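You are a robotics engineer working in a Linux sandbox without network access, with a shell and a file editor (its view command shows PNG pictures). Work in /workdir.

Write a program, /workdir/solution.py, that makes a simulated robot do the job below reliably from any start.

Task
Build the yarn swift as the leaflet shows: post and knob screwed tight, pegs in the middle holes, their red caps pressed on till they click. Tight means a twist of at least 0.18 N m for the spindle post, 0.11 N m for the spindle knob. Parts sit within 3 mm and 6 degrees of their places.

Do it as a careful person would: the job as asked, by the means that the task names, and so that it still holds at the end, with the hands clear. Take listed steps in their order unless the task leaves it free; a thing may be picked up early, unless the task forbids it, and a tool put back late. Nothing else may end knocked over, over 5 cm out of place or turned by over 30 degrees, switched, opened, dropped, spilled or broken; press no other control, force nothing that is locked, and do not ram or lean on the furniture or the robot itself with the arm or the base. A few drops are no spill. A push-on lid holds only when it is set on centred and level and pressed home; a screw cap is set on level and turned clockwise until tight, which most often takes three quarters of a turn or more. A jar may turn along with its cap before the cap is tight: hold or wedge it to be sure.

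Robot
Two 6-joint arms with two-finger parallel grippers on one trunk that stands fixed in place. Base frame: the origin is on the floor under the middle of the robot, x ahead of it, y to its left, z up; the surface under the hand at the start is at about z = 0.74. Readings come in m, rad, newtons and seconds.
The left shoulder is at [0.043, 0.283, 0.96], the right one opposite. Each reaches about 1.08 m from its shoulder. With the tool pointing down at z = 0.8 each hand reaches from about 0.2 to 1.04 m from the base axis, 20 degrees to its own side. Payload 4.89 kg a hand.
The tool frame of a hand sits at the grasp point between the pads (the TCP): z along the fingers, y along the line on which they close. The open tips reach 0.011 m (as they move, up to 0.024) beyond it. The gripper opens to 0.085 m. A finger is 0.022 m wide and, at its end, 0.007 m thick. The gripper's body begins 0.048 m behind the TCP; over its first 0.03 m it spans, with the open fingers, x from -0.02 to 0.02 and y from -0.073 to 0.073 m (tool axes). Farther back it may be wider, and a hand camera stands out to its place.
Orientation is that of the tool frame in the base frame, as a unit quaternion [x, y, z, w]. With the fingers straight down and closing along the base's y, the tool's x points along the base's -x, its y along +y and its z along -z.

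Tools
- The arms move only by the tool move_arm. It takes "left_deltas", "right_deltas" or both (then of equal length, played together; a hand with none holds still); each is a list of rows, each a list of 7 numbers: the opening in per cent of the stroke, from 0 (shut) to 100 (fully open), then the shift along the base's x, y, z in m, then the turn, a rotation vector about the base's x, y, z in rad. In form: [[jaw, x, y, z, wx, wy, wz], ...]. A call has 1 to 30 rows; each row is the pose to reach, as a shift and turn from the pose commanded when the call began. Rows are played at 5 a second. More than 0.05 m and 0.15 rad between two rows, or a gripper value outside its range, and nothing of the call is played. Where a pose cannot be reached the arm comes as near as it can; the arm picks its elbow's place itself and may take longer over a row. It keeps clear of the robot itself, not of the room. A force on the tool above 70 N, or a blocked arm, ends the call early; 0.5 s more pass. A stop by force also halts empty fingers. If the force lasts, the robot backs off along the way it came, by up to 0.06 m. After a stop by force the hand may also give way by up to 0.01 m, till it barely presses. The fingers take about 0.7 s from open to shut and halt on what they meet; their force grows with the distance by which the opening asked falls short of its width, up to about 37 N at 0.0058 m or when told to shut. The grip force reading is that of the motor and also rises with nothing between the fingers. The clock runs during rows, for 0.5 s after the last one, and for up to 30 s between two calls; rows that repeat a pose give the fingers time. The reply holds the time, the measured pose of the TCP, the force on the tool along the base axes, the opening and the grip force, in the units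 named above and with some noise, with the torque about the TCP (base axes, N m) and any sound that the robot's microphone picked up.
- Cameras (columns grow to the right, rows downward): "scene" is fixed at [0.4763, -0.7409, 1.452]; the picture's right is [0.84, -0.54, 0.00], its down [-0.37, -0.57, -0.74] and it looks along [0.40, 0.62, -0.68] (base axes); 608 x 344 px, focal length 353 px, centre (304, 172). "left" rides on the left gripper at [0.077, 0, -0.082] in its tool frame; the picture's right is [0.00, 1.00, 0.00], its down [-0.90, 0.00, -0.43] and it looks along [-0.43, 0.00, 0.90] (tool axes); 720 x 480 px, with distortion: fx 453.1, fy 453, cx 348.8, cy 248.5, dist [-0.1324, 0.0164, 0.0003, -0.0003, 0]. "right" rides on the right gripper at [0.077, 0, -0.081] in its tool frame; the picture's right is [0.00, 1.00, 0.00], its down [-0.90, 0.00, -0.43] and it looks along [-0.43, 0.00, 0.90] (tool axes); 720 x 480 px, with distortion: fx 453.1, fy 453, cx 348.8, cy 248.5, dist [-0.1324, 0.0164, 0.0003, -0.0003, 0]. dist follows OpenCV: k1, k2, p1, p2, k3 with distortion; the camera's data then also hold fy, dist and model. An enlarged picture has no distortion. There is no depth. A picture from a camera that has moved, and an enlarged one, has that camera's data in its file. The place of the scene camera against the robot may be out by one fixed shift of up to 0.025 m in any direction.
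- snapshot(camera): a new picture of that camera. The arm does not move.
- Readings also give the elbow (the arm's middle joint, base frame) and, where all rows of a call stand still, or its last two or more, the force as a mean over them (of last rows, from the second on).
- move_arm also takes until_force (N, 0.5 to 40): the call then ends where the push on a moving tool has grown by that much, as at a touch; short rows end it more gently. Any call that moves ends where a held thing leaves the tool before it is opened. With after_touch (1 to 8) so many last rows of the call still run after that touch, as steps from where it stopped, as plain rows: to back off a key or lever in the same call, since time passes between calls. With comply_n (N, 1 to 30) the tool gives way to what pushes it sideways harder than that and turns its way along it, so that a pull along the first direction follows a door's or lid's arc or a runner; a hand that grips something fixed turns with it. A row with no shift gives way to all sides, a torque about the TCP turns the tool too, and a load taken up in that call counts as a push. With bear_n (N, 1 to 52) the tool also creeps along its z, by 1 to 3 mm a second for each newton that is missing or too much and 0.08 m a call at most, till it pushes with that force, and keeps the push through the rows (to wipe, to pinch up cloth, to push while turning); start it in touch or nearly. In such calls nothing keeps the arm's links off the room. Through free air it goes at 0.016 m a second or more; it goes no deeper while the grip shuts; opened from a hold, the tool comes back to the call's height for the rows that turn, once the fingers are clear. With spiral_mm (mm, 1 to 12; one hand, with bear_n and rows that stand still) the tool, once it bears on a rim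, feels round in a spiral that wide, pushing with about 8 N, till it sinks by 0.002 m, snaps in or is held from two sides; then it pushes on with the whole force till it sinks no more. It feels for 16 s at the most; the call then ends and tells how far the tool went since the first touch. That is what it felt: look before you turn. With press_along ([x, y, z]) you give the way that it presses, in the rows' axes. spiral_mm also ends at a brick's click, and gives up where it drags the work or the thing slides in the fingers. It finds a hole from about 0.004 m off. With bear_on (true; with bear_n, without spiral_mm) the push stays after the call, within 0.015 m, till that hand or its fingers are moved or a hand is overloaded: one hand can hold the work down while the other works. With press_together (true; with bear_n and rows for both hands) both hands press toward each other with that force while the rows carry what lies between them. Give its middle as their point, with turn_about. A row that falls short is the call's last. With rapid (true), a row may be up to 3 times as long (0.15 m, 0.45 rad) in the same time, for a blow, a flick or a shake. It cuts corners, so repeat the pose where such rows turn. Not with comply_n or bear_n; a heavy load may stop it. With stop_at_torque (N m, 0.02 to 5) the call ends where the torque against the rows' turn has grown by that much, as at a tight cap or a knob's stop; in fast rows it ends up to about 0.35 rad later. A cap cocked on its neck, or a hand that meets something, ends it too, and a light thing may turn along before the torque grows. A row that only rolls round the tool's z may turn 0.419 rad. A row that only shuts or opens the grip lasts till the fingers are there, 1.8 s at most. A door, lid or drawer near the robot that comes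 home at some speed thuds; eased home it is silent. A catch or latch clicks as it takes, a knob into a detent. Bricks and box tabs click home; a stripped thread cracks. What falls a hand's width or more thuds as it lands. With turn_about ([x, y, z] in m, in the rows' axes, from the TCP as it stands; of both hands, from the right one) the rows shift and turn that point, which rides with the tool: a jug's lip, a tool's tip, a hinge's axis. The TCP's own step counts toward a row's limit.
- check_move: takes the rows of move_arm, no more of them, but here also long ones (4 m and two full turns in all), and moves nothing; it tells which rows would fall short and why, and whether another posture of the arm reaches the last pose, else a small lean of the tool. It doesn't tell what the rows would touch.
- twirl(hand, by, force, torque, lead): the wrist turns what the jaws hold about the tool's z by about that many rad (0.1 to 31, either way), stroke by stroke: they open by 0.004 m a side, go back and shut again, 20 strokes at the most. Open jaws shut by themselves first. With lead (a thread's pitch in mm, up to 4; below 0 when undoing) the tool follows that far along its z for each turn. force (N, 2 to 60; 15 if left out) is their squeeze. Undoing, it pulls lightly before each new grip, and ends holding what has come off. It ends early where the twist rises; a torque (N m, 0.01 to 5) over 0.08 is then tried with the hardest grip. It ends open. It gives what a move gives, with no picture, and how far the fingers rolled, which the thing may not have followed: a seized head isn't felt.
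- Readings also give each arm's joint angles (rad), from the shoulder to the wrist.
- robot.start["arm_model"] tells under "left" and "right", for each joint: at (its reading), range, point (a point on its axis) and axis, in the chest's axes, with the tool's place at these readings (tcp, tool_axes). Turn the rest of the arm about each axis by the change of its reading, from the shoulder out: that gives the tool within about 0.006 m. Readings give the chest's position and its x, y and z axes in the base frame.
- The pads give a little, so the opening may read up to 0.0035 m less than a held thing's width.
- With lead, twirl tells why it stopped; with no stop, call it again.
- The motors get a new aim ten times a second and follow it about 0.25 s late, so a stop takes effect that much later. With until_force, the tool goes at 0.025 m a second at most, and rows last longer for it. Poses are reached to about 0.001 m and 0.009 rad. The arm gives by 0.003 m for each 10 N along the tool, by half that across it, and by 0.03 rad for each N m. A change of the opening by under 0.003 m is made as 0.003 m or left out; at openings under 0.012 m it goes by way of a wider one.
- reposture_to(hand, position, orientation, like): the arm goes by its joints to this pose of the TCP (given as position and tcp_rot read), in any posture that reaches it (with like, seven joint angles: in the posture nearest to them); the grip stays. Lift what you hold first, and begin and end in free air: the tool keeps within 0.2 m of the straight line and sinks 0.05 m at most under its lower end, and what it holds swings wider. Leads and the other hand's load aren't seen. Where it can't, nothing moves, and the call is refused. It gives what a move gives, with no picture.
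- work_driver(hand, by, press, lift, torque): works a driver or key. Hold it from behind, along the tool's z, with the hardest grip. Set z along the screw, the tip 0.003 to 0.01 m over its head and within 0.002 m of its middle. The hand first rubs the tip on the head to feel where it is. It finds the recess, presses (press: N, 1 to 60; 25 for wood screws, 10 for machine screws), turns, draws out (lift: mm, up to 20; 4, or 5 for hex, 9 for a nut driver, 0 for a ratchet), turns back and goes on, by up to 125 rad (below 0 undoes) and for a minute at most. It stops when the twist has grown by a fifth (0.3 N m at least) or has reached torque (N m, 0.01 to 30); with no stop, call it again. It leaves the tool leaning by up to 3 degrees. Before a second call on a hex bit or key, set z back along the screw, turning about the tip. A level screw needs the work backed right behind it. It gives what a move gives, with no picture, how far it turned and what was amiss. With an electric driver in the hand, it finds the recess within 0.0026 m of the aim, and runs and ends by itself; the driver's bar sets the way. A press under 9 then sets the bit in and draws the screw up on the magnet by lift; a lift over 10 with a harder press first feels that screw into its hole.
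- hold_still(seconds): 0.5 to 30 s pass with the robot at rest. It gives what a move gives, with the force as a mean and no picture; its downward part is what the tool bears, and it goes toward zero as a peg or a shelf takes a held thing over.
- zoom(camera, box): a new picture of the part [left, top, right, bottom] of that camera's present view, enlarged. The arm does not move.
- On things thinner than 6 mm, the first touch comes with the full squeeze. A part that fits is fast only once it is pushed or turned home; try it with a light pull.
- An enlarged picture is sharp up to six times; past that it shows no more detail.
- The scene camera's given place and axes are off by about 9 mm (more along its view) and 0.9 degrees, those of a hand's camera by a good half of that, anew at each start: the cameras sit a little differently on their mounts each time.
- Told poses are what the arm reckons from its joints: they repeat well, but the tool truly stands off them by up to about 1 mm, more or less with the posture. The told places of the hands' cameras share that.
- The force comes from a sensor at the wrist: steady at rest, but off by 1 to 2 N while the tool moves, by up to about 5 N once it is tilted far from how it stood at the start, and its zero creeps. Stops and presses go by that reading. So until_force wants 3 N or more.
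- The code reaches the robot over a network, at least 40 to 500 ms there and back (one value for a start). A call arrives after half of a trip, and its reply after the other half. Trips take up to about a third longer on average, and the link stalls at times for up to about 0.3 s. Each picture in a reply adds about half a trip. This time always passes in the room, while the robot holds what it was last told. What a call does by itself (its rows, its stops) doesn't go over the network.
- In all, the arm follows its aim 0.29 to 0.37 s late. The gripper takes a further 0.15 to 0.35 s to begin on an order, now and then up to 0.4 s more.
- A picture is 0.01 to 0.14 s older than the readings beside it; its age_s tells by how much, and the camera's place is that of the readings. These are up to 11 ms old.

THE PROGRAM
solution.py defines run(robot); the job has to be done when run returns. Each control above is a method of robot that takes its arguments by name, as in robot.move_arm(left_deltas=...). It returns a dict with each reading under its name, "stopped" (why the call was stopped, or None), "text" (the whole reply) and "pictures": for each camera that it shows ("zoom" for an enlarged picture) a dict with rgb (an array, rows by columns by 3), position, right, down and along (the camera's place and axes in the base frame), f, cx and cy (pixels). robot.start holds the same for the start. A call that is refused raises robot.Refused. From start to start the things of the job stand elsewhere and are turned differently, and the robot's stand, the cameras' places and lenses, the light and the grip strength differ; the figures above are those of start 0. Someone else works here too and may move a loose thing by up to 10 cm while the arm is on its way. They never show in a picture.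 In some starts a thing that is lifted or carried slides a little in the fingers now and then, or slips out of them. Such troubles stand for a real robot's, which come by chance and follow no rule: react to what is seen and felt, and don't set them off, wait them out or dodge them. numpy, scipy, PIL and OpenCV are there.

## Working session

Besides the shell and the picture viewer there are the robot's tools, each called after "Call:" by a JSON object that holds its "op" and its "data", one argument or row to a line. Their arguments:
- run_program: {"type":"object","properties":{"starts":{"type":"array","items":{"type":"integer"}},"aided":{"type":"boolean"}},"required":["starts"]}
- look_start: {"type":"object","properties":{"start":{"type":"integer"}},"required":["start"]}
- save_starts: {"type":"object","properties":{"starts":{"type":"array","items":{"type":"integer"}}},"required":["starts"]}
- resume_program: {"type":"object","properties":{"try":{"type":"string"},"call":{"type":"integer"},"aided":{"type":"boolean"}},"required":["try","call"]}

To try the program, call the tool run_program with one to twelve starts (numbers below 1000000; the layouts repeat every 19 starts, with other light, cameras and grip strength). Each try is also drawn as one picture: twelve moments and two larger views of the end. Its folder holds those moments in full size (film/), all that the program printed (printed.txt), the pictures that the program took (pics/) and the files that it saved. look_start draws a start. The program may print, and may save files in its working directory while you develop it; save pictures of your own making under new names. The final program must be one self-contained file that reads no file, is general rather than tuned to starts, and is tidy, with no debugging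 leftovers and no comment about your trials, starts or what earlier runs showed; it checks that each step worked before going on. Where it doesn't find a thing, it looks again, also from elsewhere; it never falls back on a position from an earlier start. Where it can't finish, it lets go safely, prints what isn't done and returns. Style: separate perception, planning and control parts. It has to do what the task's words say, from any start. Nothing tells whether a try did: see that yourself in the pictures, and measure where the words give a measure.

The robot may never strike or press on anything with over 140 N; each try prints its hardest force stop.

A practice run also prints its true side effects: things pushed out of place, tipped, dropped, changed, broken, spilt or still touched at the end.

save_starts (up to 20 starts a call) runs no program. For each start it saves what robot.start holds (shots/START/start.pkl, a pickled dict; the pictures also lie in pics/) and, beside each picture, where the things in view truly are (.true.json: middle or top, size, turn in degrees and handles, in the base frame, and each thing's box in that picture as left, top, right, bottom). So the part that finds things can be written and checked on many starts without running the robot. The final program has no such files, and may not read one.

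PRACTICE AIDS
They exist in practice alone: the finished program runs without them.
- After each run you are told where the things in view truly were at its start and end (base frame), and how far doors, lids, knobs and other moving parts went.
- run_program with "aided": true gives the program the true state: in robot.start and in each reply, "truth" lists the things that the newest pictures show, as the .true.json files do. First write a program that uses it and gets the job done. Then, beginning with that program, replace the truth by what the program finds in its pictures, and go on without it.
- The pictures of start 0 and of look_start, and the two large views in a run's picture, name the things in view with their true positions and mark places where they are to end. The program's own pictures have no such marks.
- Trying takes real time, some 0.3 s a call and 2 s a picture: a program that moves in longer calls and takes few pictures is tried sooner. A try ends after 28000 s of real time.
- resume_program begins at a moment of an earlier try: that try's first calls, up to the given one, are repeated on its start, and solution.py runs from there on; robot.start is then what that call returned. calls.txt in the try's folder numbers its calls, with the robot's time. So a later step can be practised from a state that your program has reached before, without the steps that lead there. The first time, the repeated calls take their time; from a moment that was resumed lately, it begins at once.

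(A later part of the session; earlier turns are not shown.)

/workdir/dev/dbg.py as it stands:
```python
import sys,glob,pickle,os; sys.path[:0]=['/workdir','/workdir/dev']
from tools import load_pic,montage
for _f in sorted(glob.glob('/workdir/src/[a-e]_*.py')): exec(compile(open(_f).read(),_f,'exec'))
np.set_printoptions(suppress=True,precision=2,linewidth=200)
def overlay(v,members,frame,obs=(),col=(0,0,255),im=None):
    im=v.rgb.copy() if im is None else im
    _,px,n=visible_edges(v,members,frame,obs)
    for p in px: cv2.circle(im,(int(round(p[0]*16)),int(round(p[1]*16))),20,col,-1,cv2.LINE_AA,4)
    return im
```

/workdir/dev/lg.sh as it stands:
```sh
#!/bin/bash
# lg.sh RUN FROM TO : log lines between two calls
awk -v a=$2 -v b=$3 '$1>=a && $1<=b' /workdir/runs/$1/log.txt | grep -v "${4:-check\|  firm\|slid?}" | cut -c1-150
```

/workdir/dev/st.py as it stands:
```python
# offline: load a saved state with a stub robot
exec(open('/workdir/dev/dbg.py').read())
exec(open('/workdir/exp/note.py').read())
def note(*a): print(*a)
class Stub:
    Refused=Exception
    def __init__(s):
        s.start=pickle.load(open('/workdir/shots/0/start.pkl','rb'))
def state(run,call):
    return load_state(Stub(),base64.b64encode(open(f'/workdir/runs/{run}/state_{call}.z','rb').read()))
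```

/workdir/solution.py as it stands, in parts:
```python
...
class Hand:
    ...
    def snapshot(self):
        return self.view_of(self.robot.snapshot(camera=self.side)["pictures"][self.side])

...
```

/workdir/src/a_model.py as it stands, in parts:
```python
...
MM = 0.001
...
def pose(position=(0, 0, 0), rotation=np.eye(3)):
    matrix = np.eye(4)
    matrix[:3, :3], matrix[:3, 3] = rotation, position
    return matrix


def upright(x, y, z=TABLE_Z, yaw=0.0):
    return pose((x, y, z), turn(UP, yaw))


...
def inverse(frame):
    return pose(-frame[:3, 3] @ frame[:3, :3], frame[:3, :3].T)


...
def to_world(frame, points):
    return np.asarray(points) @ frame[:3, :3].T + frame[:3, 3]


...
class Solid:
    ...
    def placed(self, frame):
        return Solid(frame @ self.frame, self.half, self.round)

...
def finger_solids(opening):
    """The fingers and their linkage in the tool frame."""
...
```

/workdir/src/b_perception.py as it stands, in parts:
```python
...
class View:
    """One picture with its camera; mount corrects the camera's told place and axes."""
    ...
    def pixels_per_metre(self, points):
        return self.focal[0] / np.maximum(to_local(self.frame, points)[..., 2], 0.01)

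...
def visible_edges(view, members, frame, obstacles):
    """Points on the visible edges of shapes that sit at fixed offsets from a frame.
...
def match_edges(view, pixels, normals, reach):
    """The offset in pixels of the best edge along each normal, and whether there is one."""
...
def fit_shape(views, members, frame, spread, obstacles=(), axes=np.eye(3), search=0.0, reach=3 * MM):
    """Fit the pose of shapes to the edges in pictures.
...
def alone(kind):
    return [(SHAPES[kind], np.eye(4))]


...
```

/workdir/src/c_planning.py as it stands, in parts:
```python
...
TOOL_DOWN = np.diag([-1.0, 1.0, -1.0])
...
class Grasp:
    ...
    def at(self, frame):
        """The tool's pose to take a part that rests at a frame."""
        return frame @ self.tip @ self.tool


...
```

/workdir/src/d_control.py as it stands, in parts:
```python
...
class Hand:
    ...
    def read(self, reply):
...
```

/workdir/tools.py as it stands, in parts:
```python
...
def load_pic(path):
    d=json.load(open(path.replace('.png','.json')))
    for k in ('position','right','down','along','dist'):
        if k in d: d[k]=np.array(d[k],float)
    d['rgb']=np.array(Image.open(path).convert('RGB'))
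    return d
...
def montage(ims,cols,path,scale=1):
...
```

```bash
cd /workdir && dev/lg.sh 030_start1 545 572; echo; dev/lg.sh 030_start3 412 450; echo; dev/lg.sh 030_start4 484 513
```

```text
545 swift False [ 0.07 -0.5   0.  ] 0.002 0.568 936
545 swift True [-0.45 -0.74  0.  ] -0.006 0.552 2864
545  small cap 0.799 [ 1.   -0.21  0.74] 1.0 0.799
545 survey lost []
545 STATE 1210
545 PICK cap seat right 0.6 1.395 [ 1.   -0.21  0.74] [ 0.04  1.31  0.52  0.27  0.14 -0.46]
547 inspect cap [0.4  1.56 0.  ] 0.898 88
549  down None [-0.11  0.28 -0.1 ]
550  closed 23.2 [ 0.4 -1.  -0.8]
552 in hand cap [-0.03 -0.4   0.   -0.   -0.    0.15] 0.959 49
554 in hand cap [-0.59 -0.26  0.   -0.   -0.   -0.12] 0.837 49
555 swift False [-0.94  1.18  0.  ] -0.008 0.833 18
555 swift True [-0.42  1.19  0.  ] -0.006 0.641 320
556 seat cap [-0.05  0.26  0.35] 0.952 124
559  lowered [ 0.03 -0.08 -7.48] [ 0.1 -0.1  1. ] [-0.02 -0.06 -0.01]
560  press 926.7 0.9
561  press 926.1 2.9
562  press 925.6 5.4
563  press 925.0 8.8
564  press 923.5 9.4
568 inspect cap [-1.21  5.5   0.  ] 0.125 80
568 TROUBLE the cap is not seen in its seat
568 STATE 1264
570   HEARD thud
572   HEARD thud, thud

412 swift False [ 1.58 -1.38  0.  ] -0.0 0.571 191
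412 swift True [-0.33 -0.09  0.  ] -0.041 0.642 573
412 STATE 874
412 PICK peg seat right 0.0 0.015 [ 0.9  -0.28  0.76] [0.   1.05 0.8  0.   0.   0.  ]
416 inspect peg [-0.73  0.3   0.  ] 0.969 192
418  down None [ 0.69  0.41 -0.5 ]
419  closed 14.8 [-0.5 -0.1  0.6]
421 in hand peg [ 0.46  0.69  0.   -0.   -0.41 -0.15] 0.76 100
424 in hand peg [-0.07 -0.37  0.    0.   -3.21  0.13] 0.737 99
425 swift False [-2.09 -0.54  0.  ] -0.004 0.572 332
425 swift True [0.71 0.09 0.  ] -0.003 0.898 325
426 seat peg [ 0.07  0.27 -0.07] 1.0 63
429  lowered [0.76 0.29 0.98] [-0.2 -0.4  0.1] [ 0.06 -0.01  0.01]
432 inspect peg [0.95 1.1  0.  ] 0.818 192
432 STATE 918
432 PICK peg seat right 0.0 0.017 [ 0.85 -0.28  0.76] [0.   0.91 1.07 0.   0.   0.  ]
435 inspect peg [-1.33  0.48  0.  ] 0.979 192
437  down None [ 0.09  0.34 -0.6 ]
438  closed 14.8 [-0.3 -0.4  0.1]
440 in hand peg [-0.55  0.46  0.   -0.   -1.92 -0.19] 0.574 94
440    SLID
442 in hand peg [ 0.23  0.3  -0.    0.   -0.01  2.  ] 0.734 94
443 swift False [ 1.79 -0.5   0.  ] 0.019 0.698 86
443 swift True [0.33 1.23 0.  ] -0.007 0.78 241
444 seat peg [0.08 0.19 0.12] 1.0 60
447  lowered [0.19 0.16 0.87] [-0.3 -0.2  0.7] [ 0.05 -0.05  0.01]
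449   HEARD thud
450 inspect peg [ 5.5 -5.5  0. ] 0.0 177
450 TROUBLE the peg is not seen in its seat
450 STATE 950

484 inspect peg [1.68 0.66 0.  ] 0.844 192
484 STATE 1057
484 PICK peg seat right 0.0 0.033 [ 0.86 -0.39  0.76] [-0.12  0.89  1.12  0.    0.   -0.12]
487 inspect peg [ 0.17 -0.37  0.  ] 0.984 192
489  down None [ 0.19  0.17 -0.3 ]
490  closed 14.8 [-0.2 -1.2 -0.8]
492 in hand peg [ 0.09 -0.73 -0.   -0.   -2.16 -0.16] 0.812 96
494 in hand peg [-0.11 -0.11 -0.   -0.   -0.23 -0.21] 0.823 96
495 swift False [ 0.59 -0.07  0.  ] 0.0 0.728 81
495 swift True [0.17 0.23 0.  ] -0.005 0.815 238
496 seat peg [ 0.4  -0.2  -0.38] 1.0 60
499  lowered [-0.5  -0.22  0.78] [ 0.  -1.3 -0.5] [ 0.21 -0.04  0.01]
502 inspect peg [ 0.1  -0.17  0.  ] 0.776 192
502 STATE 1089
502 PICK lower arm seat right 0.9 1.318 [ 0.71 -0.12  0.81] [ 0.29  0.84  1.15  0.    0.   -0.47]
505 inspect lower arm [-0.03 -0.41  0.  ] 0.945 163
507  down None [-0.06  0.28  0.17]
508  closed 31.9 [ 0.9 -0.4 -0.4]
509  dragged None [-0.4 -0.7 -1. ]
510   HEARD thud, thud, thud, thud
511   HEARD thud, thud
513 swift False [-0.62 -5.42  0.  ] 0.014 0.683 202
513 swift True [-0.46  0.63  0.  ] -0.017 0.452 586
513 TROUBLE something fell
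513 STATE 1108
```

```bash
cd /workdir && cat > dev/at.py <<'E'
# at.py RUN FROM TO [scale]: pictures taken between two calls -> /tmp/a.png
import sys,glob; sys.path[:0]=['/workdir']
from tools import *
def pics(run,a,b):
    calls=[l.split() for l in open(f'/workdir/runs/{run}/calls.txt') if l[0].isdigit()]
    shots=[int(c[0]) for c in calls if c[3] in('zoom','snapshot')]
    f=[x for x in sorted(glob.glob(f'/workdir/runs/{run}/pics/*.png'),key=lambda x:int(x.split('/')[-1].split('_')[0])) if not x.split('/')[-1].startswith('000')]
    shots=shots[len(shots)-len(f):]
    return [(c,x) for c,x in zip(shots,f) if a<=c<=b]
if __name__=='__main__':
    out=[]
    for spec in sys.argv[1].split(','):
        run,a,b=spec.split(':'); out+=pics(run,int(a),int(b))
    print([c for c,x in out]); sc=float(sys.argv[2]) if len(sys.argv)>2 else .5
    montage([x for c,x in out],min(len(out),int(2/sc)),'/tmp/a.png',sc)
E
sed -n 444,452p runs/030_start3/calls.txt | cut -c1-100; python3 dev/at.py 030_start3:442:450,030_start1:554:568,030_start4:502:513
```

```text
444 940.9 s zoom
445 942.6 s move_arm
446 944.0 s move_arm
447 947.1 s move_arm
448 948.6 s move_arm
449 950.5 s move_arm
450 950.6 s zoom
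451 953.6 s move_arm
452 958.2 s move_arm
[442, 443, 444, 450, 554, 555, 556, 568, 502, 504, 505, 513]
```

View /tmp/a.png

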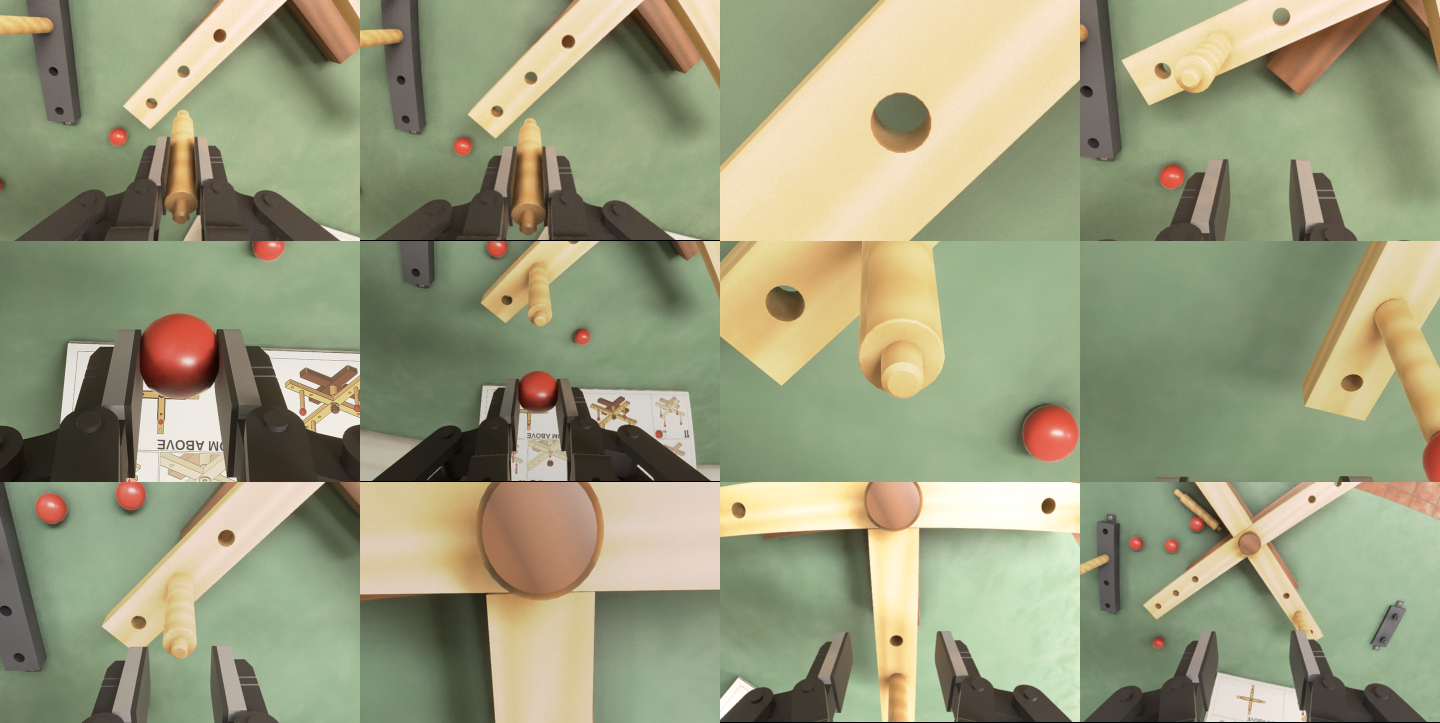

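```bash
cd /workdir && cat > exp/k1.py <<'E'
import numpy as np
def run(robot):
    r=robot.start; print(r['right_position'],r['right_width'],r['right_contact_force'],r['right_wrist_torque'])
    for i in range(2): robot.snapshot(camera='right')
    r=robot.hold_still(seconds=2); print(r['right_contact_force'],r['right_wrist_torque'],r.get('heard'))
    robot.snapshot(camera='right')
    r=robot.move_arm(right_deltas=[[100*0.024/0.085,0,0,0,0,0,0]]); print(r['text'][:700])
    for i in range(8):
        r=robot.snapshot(camera='right'); print(r.get('time_s'),r.get('heard'))
    r=robot.hold_still(seconds=2); print(r.get('heard'))
    robot.snapshot(camera='right')
E
cp exp/k1.py solution.py
```

```text
(no output)
```

Call:
{"op": "resume_program", "data": {
  "try": "030_start3",
  "call": 447,
  "aided": true
}}

```text
start 3: the program ran to its end; ended at 956 s after 15 calls; force stops 0; side effects: none; picture: runs/031_start3/film.png
truly, at the start (base frame, m): 
truly, at the end (base frame, m): studded foot bar middle [0.72, -0.044, 0.756], turned -129.0 degrees; cross foot bar middle [0.72, -0.044, 0.751], turned 142.0 degrees; brass washer middle [0.72, -0.044, 0.803], turned -115.0 degrees; nylon ring middle [0.72, -0.044, 0.81], turned 125.0 degrees; swift arm middle [0.72, -0.043, 0.824], turned -130.0 degrees; swift arm middle [0.72, -0.043, 0.824], turned -40.0 degrees; brass washer middle [0.721, -0.044, 0.834], turned -113.0 degrees; yarn peg middle [0.755, -0.285, 0.793], turned -90.0 degrees; yarn peg middle [0.805, -0.285, 0.793], turned -90.0 degrees; yarn peg middle [0.827, -0.133, 0.867], turned -110.0 degrees; yarn peg middle [0.601, 0.046, 0.872], turned -55.0 degrees; spindle post middle [0.72, -0.044, 0.804], turned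 26.0 degrees; spindle knob middle [0.72, -0.044, 0.849], turned 99.0 degrees; peg cap middle [0.942, -0.216, 0.75], turned 37.0 degrees; peg cap middle [1.045, -0.412, 0.75], turned 1.0 degrees; leaflet middle [1.182, 0.101, 0.873], turned -107.0 degrees
[0.8304, -0.1334, 0.8895] 0.0148 [-0.3, -0.2, 0.7] [0.05, -0.05, 0.01]
[-0.4, -0.3, 0.3] [0.04, -0.06, 0.01] None
time_s: 951.5
left_position: [0.5004, 0.5198, 1.1003]
left_tcp_rot: [-0.002, 1.0, 0.001, -0.002]
left_contact_force: [-0.7, -0.3, 0.1]
left_mean force: [-0.61, -0.26, 0.17]
left_wrist_torque: [0.02, -0.08, 0.0]
left_width: 0.0396
left_grip_force: 0.1
left_joint angles: [-0.524, -0.138, 0.0, 1.806, 1.667, 1.573, -0.52]
left_elbow: [0.0132, 0.385, 1.381]
right_position: [0.8304, -0.1334, 0.8895]
right_tcp_rot: [-0.042, 0.999, -0.001, -0.023]
right_contact_force: [-0.5, -0.1, 0.2]
right_mean force: [-0.56, -0.2, 0.28]
right_wrist_torque: [0.03, -0.07, 0.01]
right_width: 0.024
right_grip_force: 0.0
right_joint angles: [0.19, 0.92, 0.0, 0.86, 1.737, 1.566, 0.108]
right_elbow: [0.3908, -0.3491, 1.
None None
None None
None None
None None
None None
None None
None None
None None
None
```

```bash
cd /workdir && cat > solution.py <<'E'
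def run(robot):
    robot.snapshot(camera='scene')
    robot.zoom(camera='scene',box=[100,60,300,190])
E
ls runs/031_start3/film runs/031_start3/pics | tr '\n' ' '
```

```text
runs/031_start3/film: 00_0s.png 01_27s.png 02_74s.png 03_121s.png 04_154s.png 05_219s.png 06_281s.png 07_392s.png 08_495s.png 09_612s.png 10_864s.png 11_956s.png  runs/031_start3/pics: 498_right.json 498_right.png 499_right.json 499_right.png 501_right.json 501_right.png 503_right.json 503_right.png 504_right.json 504_right.png 505_right.json 505_right.png 506_right.json 506_right.png 507_right.json 507_right.png 508_right.json 508_right.png 509_right.json 509_right.png 510_right.json 510_right.png 512_right.json 512_right.png 
```

Call:
{"op": "resume_program", "data": {
  "try": "030_start3",
  "call": 447,
  "aided": true
}}

```text
start 3: the program ran to its end; ended at 947 s after 2 calls; force stops 0; side effects: sw peg2 is still touched; picture: runs/032_start3/film.png
truly, at the start (base frame, m): 
truly, at the end (base frame, m): studded foot bar middle [0.72, -0.044, 0.756], turned -129.0 degrees; cross foot bar middle [0.72, -0.044, 0.751], turned 142.0 degrees; swift arm middle [0.721, -0.043, 0.824], turned -130.0 degrees; swift arm middle [0.721, -0.044, 0.824], turned -40.0 degrees; brass washer middle [0.72, -0.044, 0.835], turned -117.0 degrees; yarn peg middle [0.755, -0.285, 0.793], turned -90.0 degrees; yarn peg middle [0.805, -0.285, 0.793], turned -90.0 degrees; yarn peg middle [0.83, -0.134, 0.863], turned -85.0 degrees; yarn peg middle [0.615, 0.046, 0.87], turned -55.0 degrees; spindle post middle [0.72, -0.044, 0.804], turned 26.0 degrees; spindle knob middle [0.72, -0.044, 0.849], turned 99.0 degrees; peg cap middle [0.942, -0.216, 0.75], turned 37.0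 degrees; peg cap middle [1.045, -0.412, 0.75], turned 1.0 degrees; leaflet middle [1.182, 0.101, 0.873], turned -107.0 degrees
```

```bash
cd /workdir && python3 - <<'E'
import sys,glob; sys.path[:0]=['/workdir']
from tools import *
f=sorted(glob.glob('/workdir/runs/031_start3/pics/*.png'))
ims=[np.array(Image.open(x).convert('RGB')) for x in f]
montage(ims,4,'/tmp/a.png',0.5)
E
tail -16 runs/031_start3/calls.txt | cut -c1-60 | tr '\n' ';'
```

```text
447 947.1 s move_arm;448 947.2 s snapshot;449 947.4 s snapshot;450 950.0 s hold_still;451 950.1 s snapshot;452 951.5 s move_arm;453 951.6 s snapshot;454 951.8 s snapshot;455 951.9 s snapshot;456 952.1 s snapshot;457 952.2 s snapshot;458 952.4 s snapshot;459 952.6 s snapshot;460 952.7 s snapshot;461 955.6 s hold_still;462 955.7 s snapshot;
```

View /tmp/a.png

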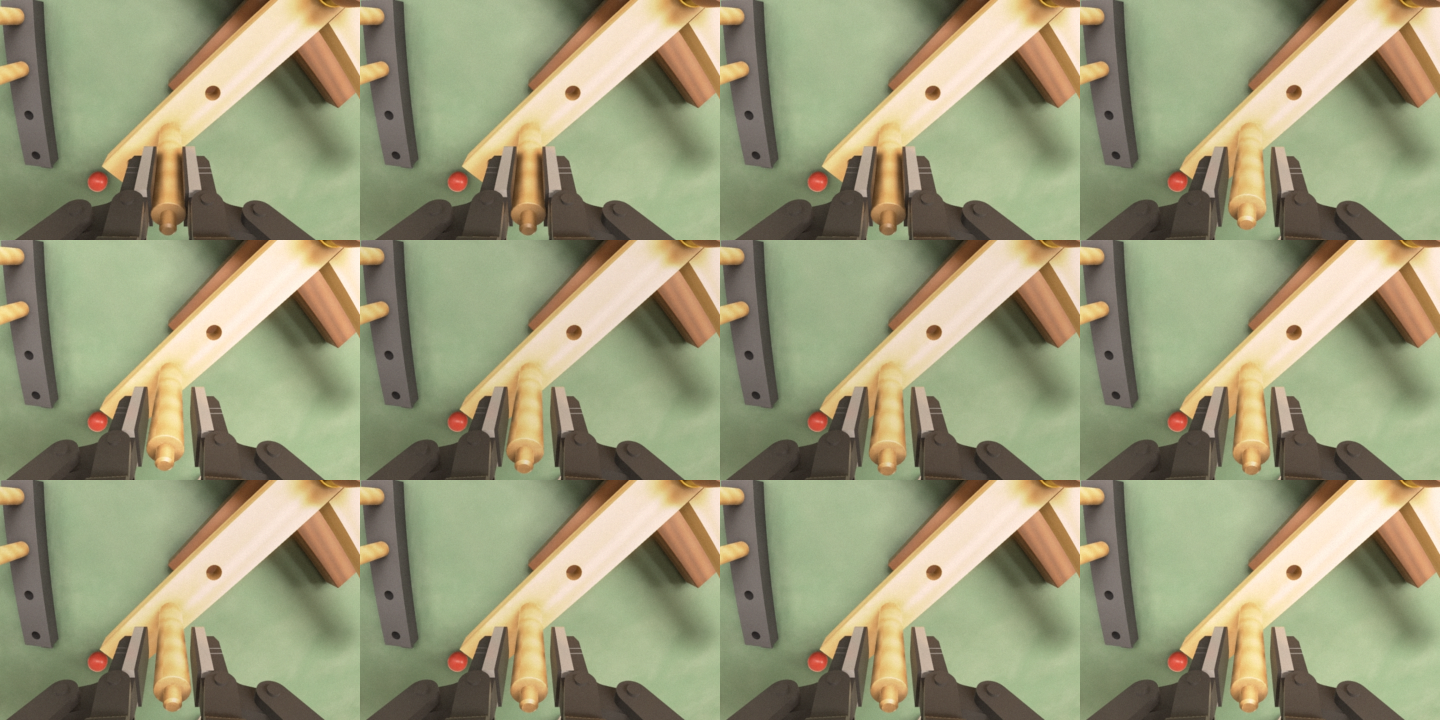

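```bash
cd /workdir && cat > exp/k2.py <<'E'
import numpy as np, cv2
DZ=0.0
def hole(p):
    g=p['rgb'][150:230,390:470].astype(float); w=np.clip(150-g[...,1],0,None)
    y,x=np.mgrid[:80,:80]; return np.array([(w*x).sum(),(w*y).sum()])/(w.sum()+1e-9)
def run(robot):
    out=[]
    if DZ: robot.move_arm(right_deltas=[[100*0.007/0.085,0,0,DZ,0,0,0]]*3)
    p0=hole(robot.snapshot(camera='right')['pictures']['right'])
    r=robot.move_arm(right_deltas=[[100*0.045/0.085,0,0,0,0,0,0]]); print(r['right_position'],r.get('heard'))
    for k in range(5):
        s=np.array([hole(robot.snapshot(camera='right')['pictures']['right'])-p0 for i in range(6)])
        print(np.round(s[:,0],1),np.round(s[:,1],1))
        r=robot.hold_still(seconds=2); print(r['time_s'],r.get('heard'))
E
cp exp/k2.py solution.py
```

```text
(no output)
```

Call:
{"op": "resume_program", "data": {
  "try": "030_start3",
  "call": 447,
  "aided": true
}}

```text
start 3: the program ran to its end; ended at 967 s after 37 calls; force stops 0; side effects: none; picture: runs/033_start3/film.png
truly, at the start (base frame, m): 
truly, at the end (base frame, m): studded foot bar middle [0.72, -0.044, 0.756], turned -129.0 degrees; cross foot bar middle [0.72, -0.044, 0.751], turned 142.0 degrees; swift arm middle [0.72, -0.044, 0.824], turned -139.0 degrees; swift arm middle [0.72, -0.044, 0.824], turned -48.0 degrees; brass washer middle [0.72, -0.044, 0.834], turned -127.0 degrees; yarn peg middle [0.755, -0.285, 0.793], turned -90.0 degrees; yarn peg middle [0.805, -0.285, 0.793], turned -90.0 degrees; yarn peg middle [0.813, -0.15, 0.865], turned -4.0 degrees; yarn peg middle [0.636, 0.355, 0.748], turned 151.0 degrees; spindle post middle [0.72, -0.044, 0.804], turned 26.0 degrees; spindle knob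 middle [0.72, -0.044, 0.849], turned 99.0 degrees; peg cap middle [0.942, -0.216, 0.75], turned 37.0 degrees; peg cap middle [1.045, -0.412, 0.75], turned 1.0 degrees; leaflet middle [1.182, 0.101, 0.873], turned -107.0 degrees
[0.8304, -0.1333, 0.8895] thud
[-1.8 -3.4 -2.6  6.4  2.4  4.4] [-1.8 -1.5 -0.3  5.5  1.3  4.1]
952.3 None
[-13.7 -14.  -15.6 -16.5 -19.4 -19.3] [-6.7 -6.9 -7.8 -8.  -9.3 -9.2]
956.2 None
[-21.1 -17.7 -16.4 -19.4 -12.1 -11. ] [-9.7 -8.4 -8.  -9.3 -5.9 -5.4]
959.8 None
[-16.1 -23.  -17.8 -22.3 -14.6 -19.5] [ -7.9 -10.4  -8.4 -10.4  -7.2  -9.2]
963.4 None
[-24.7 -10.8 -17.3 -20.5 -13.7 -21. ] [-11.3  -5.1  -8.2  -9.5  -6.7  -9.6]
967.0 None
```

```bash
cd /workdir && cat > exp/k2.py <<'E'
import numpy as np, cv2
def hole(p):
    g=p['rgb'][150:230,390:470].astype(float); w=np.clip(150-g[...,1],0,None)
    y,x=np.mgrid[:80,:80]; return np.array([(w*x).sum(),(w*y).sum()])/(w.sum()+1e-9)
SH=100*0.007/0.085
def run(robot):
    z=0
    for DZ in (0.003,0.004,0.005,0.002,0.0015,0.001):
        r=robot.move_arm(right_deltas=[[SH,0,0,.007-z,0,0,0]]*3)
        r=robot.move_arm(right_deltas=[[SH,0,0,DZ-.007,0,0,0]]*3); z=DZ
        p0=hole(robot.snapshot(camera='right')['pictures']['right'])
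        r=robot.move_arm(right_deltas=[[100*0.024/0.085,0,0,0,0,0,0]]); print(DZ,r['right_position'][2],r.get('heard'))
        s=np.array([hole(robot.snapshot(camera='right')['pictures']['right'])-p0 for i in range(5)])
        print(np.round(s[:,0],1),np.round(s[:,1],1))
        r=robot.move_arm(right_deltas=[[100*0.024/0.085,0,0,.003-z,0,0,0]]*2); z=.003
        r=robot.move_arm(right_deltas=[[SH,0,0,0,0,0,0]])
E
cp exp/k2.py solution.py
```

```text
(no output)
```

Call:
{"op": "resume_program", "data": {
  "try": "030_start3",
  "call": 447,
  "aided": true
}}

```text
start 3: the program ran to its end; ended at 992 s after 66 calls; force stops 0; side effects: none; picture: runs/034_start3/film.png
truly, at the start (base frame, m): 
truly, at the end (base frame, m): studded foot bar middle [0.715, -0.038, 0.756], turned -128.0 degrees; cross foot bar middle [0.715, -0.038, 0.751], turned 143.0 degrees; swift arm middle [0.715, -0.038, 0.824], turned -116.0 degrees; swift arm middle [0.715, -0.038, 0.824], turned -25.0 degrees; brass washer middle [0.715, -0.038, 0.834], turned -102.0 degrees; yarn peg middle [0.755, -0.285, 0.793], turned -90.0 degrees; yarn peg middle [0.805, -0.285, 0.793], turned -90.0 degrees; yarn peg middle [0.756, -0.175, 0.748], turned -89.0 degrees; yarn peg middle [0.589, 0.019, 0.865], turned -72.0 degrees; spindle post middle [0.715, -0.038, 0.804], turned 27.0 degrees; spindle knob middle [0.715, -0.038, 0.849], turned 100.0 degrees; peg cap middle [0.942, -0.216, 0.75], turned 37.0 degrees; peg cap middle [1.045, -0.412, 0.75], turned 1.0 degrees; leaflet middle [1.182, 0.101, 0.873], turned -107.0 degrees
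0.003 0.8917 None
[ 0.   0.1 -0.1 -0.   0.1] [ 0.1 -0.   0.4  0.3  0.1]
0.004 0.8925 None
[-0.3 -0.1 -0.1 -0.1 -0.1] [ 0.4 -0.2 -0.   0.1 -0. ]
0.005 0.8936 None
[-0.3 -0.4 -0.4 -0.3 -0.1] [-0.   0.4  0.3  0.1 -0.2]
0.002 0.891 None
[-0.5 -0.4 -0.5 -0.3 -0.5] [ 0.2 -0.1  0.2 -0.3  0.3]
0.0015 0.8909 None
[0.4 0.4 0.4 0.4 0.5] [0.9 0.8 0.7 0.7 0.6]
0.001 0.8896 None
[  0.2 -15.7 -16.2 -18.  -17.8] [ -3.5 -21.4 -23.4 -23.7 -14.5]
```

```bash
cd /workdir
dev/lg.sh 030_start3 440 440 xx; grep -A3 "PICK knob" runs/030_start2/log.txt runs/030_start4/log.txt | cut -c1-160; grep -n "TROUBLE" runs/030_start2/log.txt | head -3; dev/lg.sh 030_start2 470 600 "check\|  firm\|slid?\|swift\|STATE\|inspect\|closed\| down" | tail -60
```

```text
440 in hand peg [-0.55  0.46  0.   -0.   -1.92 -0.19] 0.574 94
440    slid? [  1.2    0.32  -4.25  -0.   -47.85   0.93] 0.702 94
440    SLID
runs/030_start2/log.txt:320 PICK knob seat left 0.0 0.214 [0.86 0.18 0.74] [-0.13  1.05  0.94  0.    0.    0.13]
runs/030_start2/log.txt-322 inspect knob [-0.19  0.54  0.  ] 0.957 94
runs/030_start2/log.txt-324  down None [-0.39 -0.11 -0.18]
runs/030_start2/log.txt-326 TROUBLE the knob could not be gripped
--
runs/030_start2/log.txt:346 PICK knob seat left 0.0 0.212 [0.8  0.18 0.74] [-0.15  0.91  1.22  0.    0.    0.11]
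runs/030_start2/log.txt-349 inspect knob [0.01 0.18 0.  ] 0.947 94
runs/030_start2/log.txt-351  down None [-0.24 -0.17 -0.28]
runs/030_start2/log.txt-352  closed 30.0 [ 0.1  0.7 -1.2]
--
runs/030_start4/log.txt:71 PICK knob by left 0.0 0.167 [ 0.66 -0.    0.74] [-0.43  0.81  1.41  0.    0.    0.09]
runs/030_start4/log.txt-75 inspect knob [-0.27 -0.04  0.  ] 1.0 94
runs/030_start4/log.txt-77  down None [ 0.02 -0.38  0.22]
runs/030_start4/log.txt-78  closed 29.6 [-0.3  0.5 -0.2]
--
runs/030_start4/log.txt:332 PICK knob seat right 0.0 0.199 [0.69 0.06 0.74] [ 0.48  0.94  1.16  0.    0.   -0.04]
runs/030_start4/log.txt-337 inspect knob [1.35 1.04 0.  ] 0.947 94
runs/030_start4/log.txt-339  down None [-0.03  0.2  -0.38]
runs/030_start4/log.txt-341 TROUBLE the knob could not be gripped
--
runs/030_start4/log.txt:363 PICK knob seat left 0.0 0.192 [0.74 0.1  0.74] [-0.26  0.86  1.33  0.    0.   -0.  ]
runs/030_start4/log.txt-366 inspect knob [-0.35 -0.21  0.  ] 0.989 94
runs/030_start4/log.txt-368  down None [ 0.63 -0.38 -0.38]
runs/030_start4/log.txt-369  closed 29.9 [-0.3  0.2 -0.6]
158:326 TROUBLE the knob could not be gripped
323:567 TROUBLE there is no free way for the right arm
342:595 TROUBLE there is no free way for the right arm
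470 seat peg [-0.04  0.13  0.57] 1.0 60
473  lowered [ 0.97 -0.22  1.14] [-0.1  0.9 -0.6] [-0.13 -0.03  0.02]
476 PICK peg seat right 0.0 0.367 [ 0.76 -0.34  0.76] [-0.07  0.68  1.5   0.    0.   -0.07]
483 in hand peg [ 0.08 -0.48  0.   -0.    2.06 -0.01] 0.786 103
486 in hand peg [ 0.04 -0.29 -0.    0.   -3.43  0.09] 0.638 105
488 seat peg [-0.08 -0.1   0.57] 1.0 63
491  lowered [ 0.43 -0.41  1.03] [0.  0.4 0.1] [-0.08 -0.02  0.02]
494 PICK cap seat right 0.0 0.441 [ 0.91 -0.27  0.74] [0.02 1.13 0.78 0.   0.   0.55]
501 in hand cap [ 0.14 -0.3   0.   -0.   -0.   -0.  ] 0.891 46
504 in hand cap [-0.06 -0.25 -0.   -0.    0.   -0.  ] 0.979 47
506 seat cap [ 0.17 -0.03 -0.  ] 0.829 187
509  lowered [-0.15  0.32 -7.7 ] [-0.1  0.9  1.3] [-0.12 -0.01  0.01]
510  press 924.7 1.5
511  press 924.2 4.2
512  press 923.6 8.0
513  press 923.3 10.5
514  press 922.8 14.2
515   HEARD snap
515  press 921.5 15.7
519 PICK cap seat right 0.3 0.712 [ 0.82 -0.22  0.74] [ 0.07  0.89  1.32  0.13  0.07 -0.45]
526 in hand cap [ 0.17 -0.52 -0.    0.   -0.    0.11] 0.96 50
528 in hand cap [-0.28 -0.24  0.    0.    0.    0.06] 0.846 52
530 seat cap [ 0.23 -0.07 -0.8 ] 0.921 151
533  lowered [-0.3  -0.17 -6.89] [0.2 0.3 1.6] [-0.08  0.05 -0.02]
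534  press 926.2 1.3
535  press 925.4 3.6
536  press 924.7 6.0
537  press 924.2 7.9
538  press 923.3 10.0
539  press 922.6 12.1
540   HEARD snap
540  press 921.6 13.7
544 PICK cap seat right 0.0 0.95 [ 0.71 -0.24  0.74] [0.07 0.72 1.62 0.   0.   0.33]
551 in hand cap [ 0.58 -0.41 -0.   -0.   -0.   -0.  ] 0.933 45
553 in hand cap [ 0.28  0.29  0.    0.   -0.    0.  ] 0.889 45
555 seat cap [ 0.43  0.13 -0.51] 0.783 180
558  lowered [ 0.36 -0.45 -7.69] [-0.2  0.2  1.2] [-0.08  0.    0.02]
559  press 923.3 1.4
560  press 922.7 5.2
561  press 922.2 8.2
562  press 921.8 10.7
563   HEARD snap
563  press 920.5 13.3
567 PICK cap seat right 0.3 1.858 [ 0.95 -0.13  0.74] [ 0.14  1.37  0.32  0.06  0.14 -1.17]
567 TROUBLE there is no free way for the right arm
588 survey lost []
588 PICK cap seat right 0.3 1.895 [ 0.95 -0.13  0.74] [ 0.14  1.37  0.32  0.06  0.14 -1.17]
595 in hand cap [-0.12 -0.62  0.    0.   -0.    0.21] 0.9 50
595 TROUBLE there is no free way for the right arm
596 TROUBLE there is no free way for the right arm
597 TROUBLE there is no free way for the right arm
598 TROUBLE there is no free way for the right arm
599 TROUBLE the right arm is in an unknown posture
599 TROUBLE the right arm is in an unknown posture
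599 GAVE UP the job does not get on
599 CRASH Traceback (most recent call last):
```

```bash
cd /workdir && cat > /tmp/t.py <<'E'
exec(open('/workdir/dev/st.py').read())
from at import pics
w=state('030_start3',432); h=w.hands['right']; ims=[]
for c,f in pics('030_start3',421,421)+pics('030_start3',440,440):
    v=View(load_pic(f),h.mount)
    # tool from the camera of an unzoomed picture
    ref=View(h.first_picture); cam_in_tool=inverse(h.first_tool)@ref.told
    if c==421: g=load_pic(f); print({k:g[k] for k in g if k!='rgb'})
    tool=pose(v.told[:3,3]-TOOL_DOWN@cam_in_tool[:3,3],TOOL_DOWN); v.fingers=[s.placed(tool) for s in finger_solids(.015)]
    fr=upright(tool[0,3],tool[1,3],tool[2,3]-.0583)
    fit=fit_shape([v],alone('peg'),fr,(.003,.003,0,.01,.01,0),reach=3*MM); print(fit.support,(fit.frame-fr)[:3,3]*1000)
    pts,px,n=visible_edges(v,alone('peg'),fit.frame,()); off,found=match_edges(v,px,n,np.maximum(.7*MM*v.pixels_per_metre(to_world(fit.frame,pts)),2))
    im=cv2.resize(v.rgb,None,fx=2,fy=2,interpolation=cv2.INTER_CUBIC)
    for p,o,fo in zip(px,off,found): cv2.circle(im,(int(p[0]*2+1),int(p[1]*2+1)),2,(0,0,255) if fo and abs(o)<1.3 else (255,0,0),-1)
    ims.append(im[380:960,520:920])
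montage(ims,2,'/tmp/a.png',1.3)
E
python3 /tmp/t.py
```

```text
{'position': array([ 0.83, -0.28,  0.96]), 'right': array([ 0.,  1., -0.]), 'down': array([ 0.9 , -0.  ,  0.43]), 'along': array([ 0.43, -0.  , -0.9 ]), 'f': 448.3, 'cx': 375.7, 'cy': 221.8, 'age_s': 0.041}
0.7777777777777778 [-1.57  0.27  0.  ]
0.7789473684210526 [-0.33  0.04  0.  ]
```

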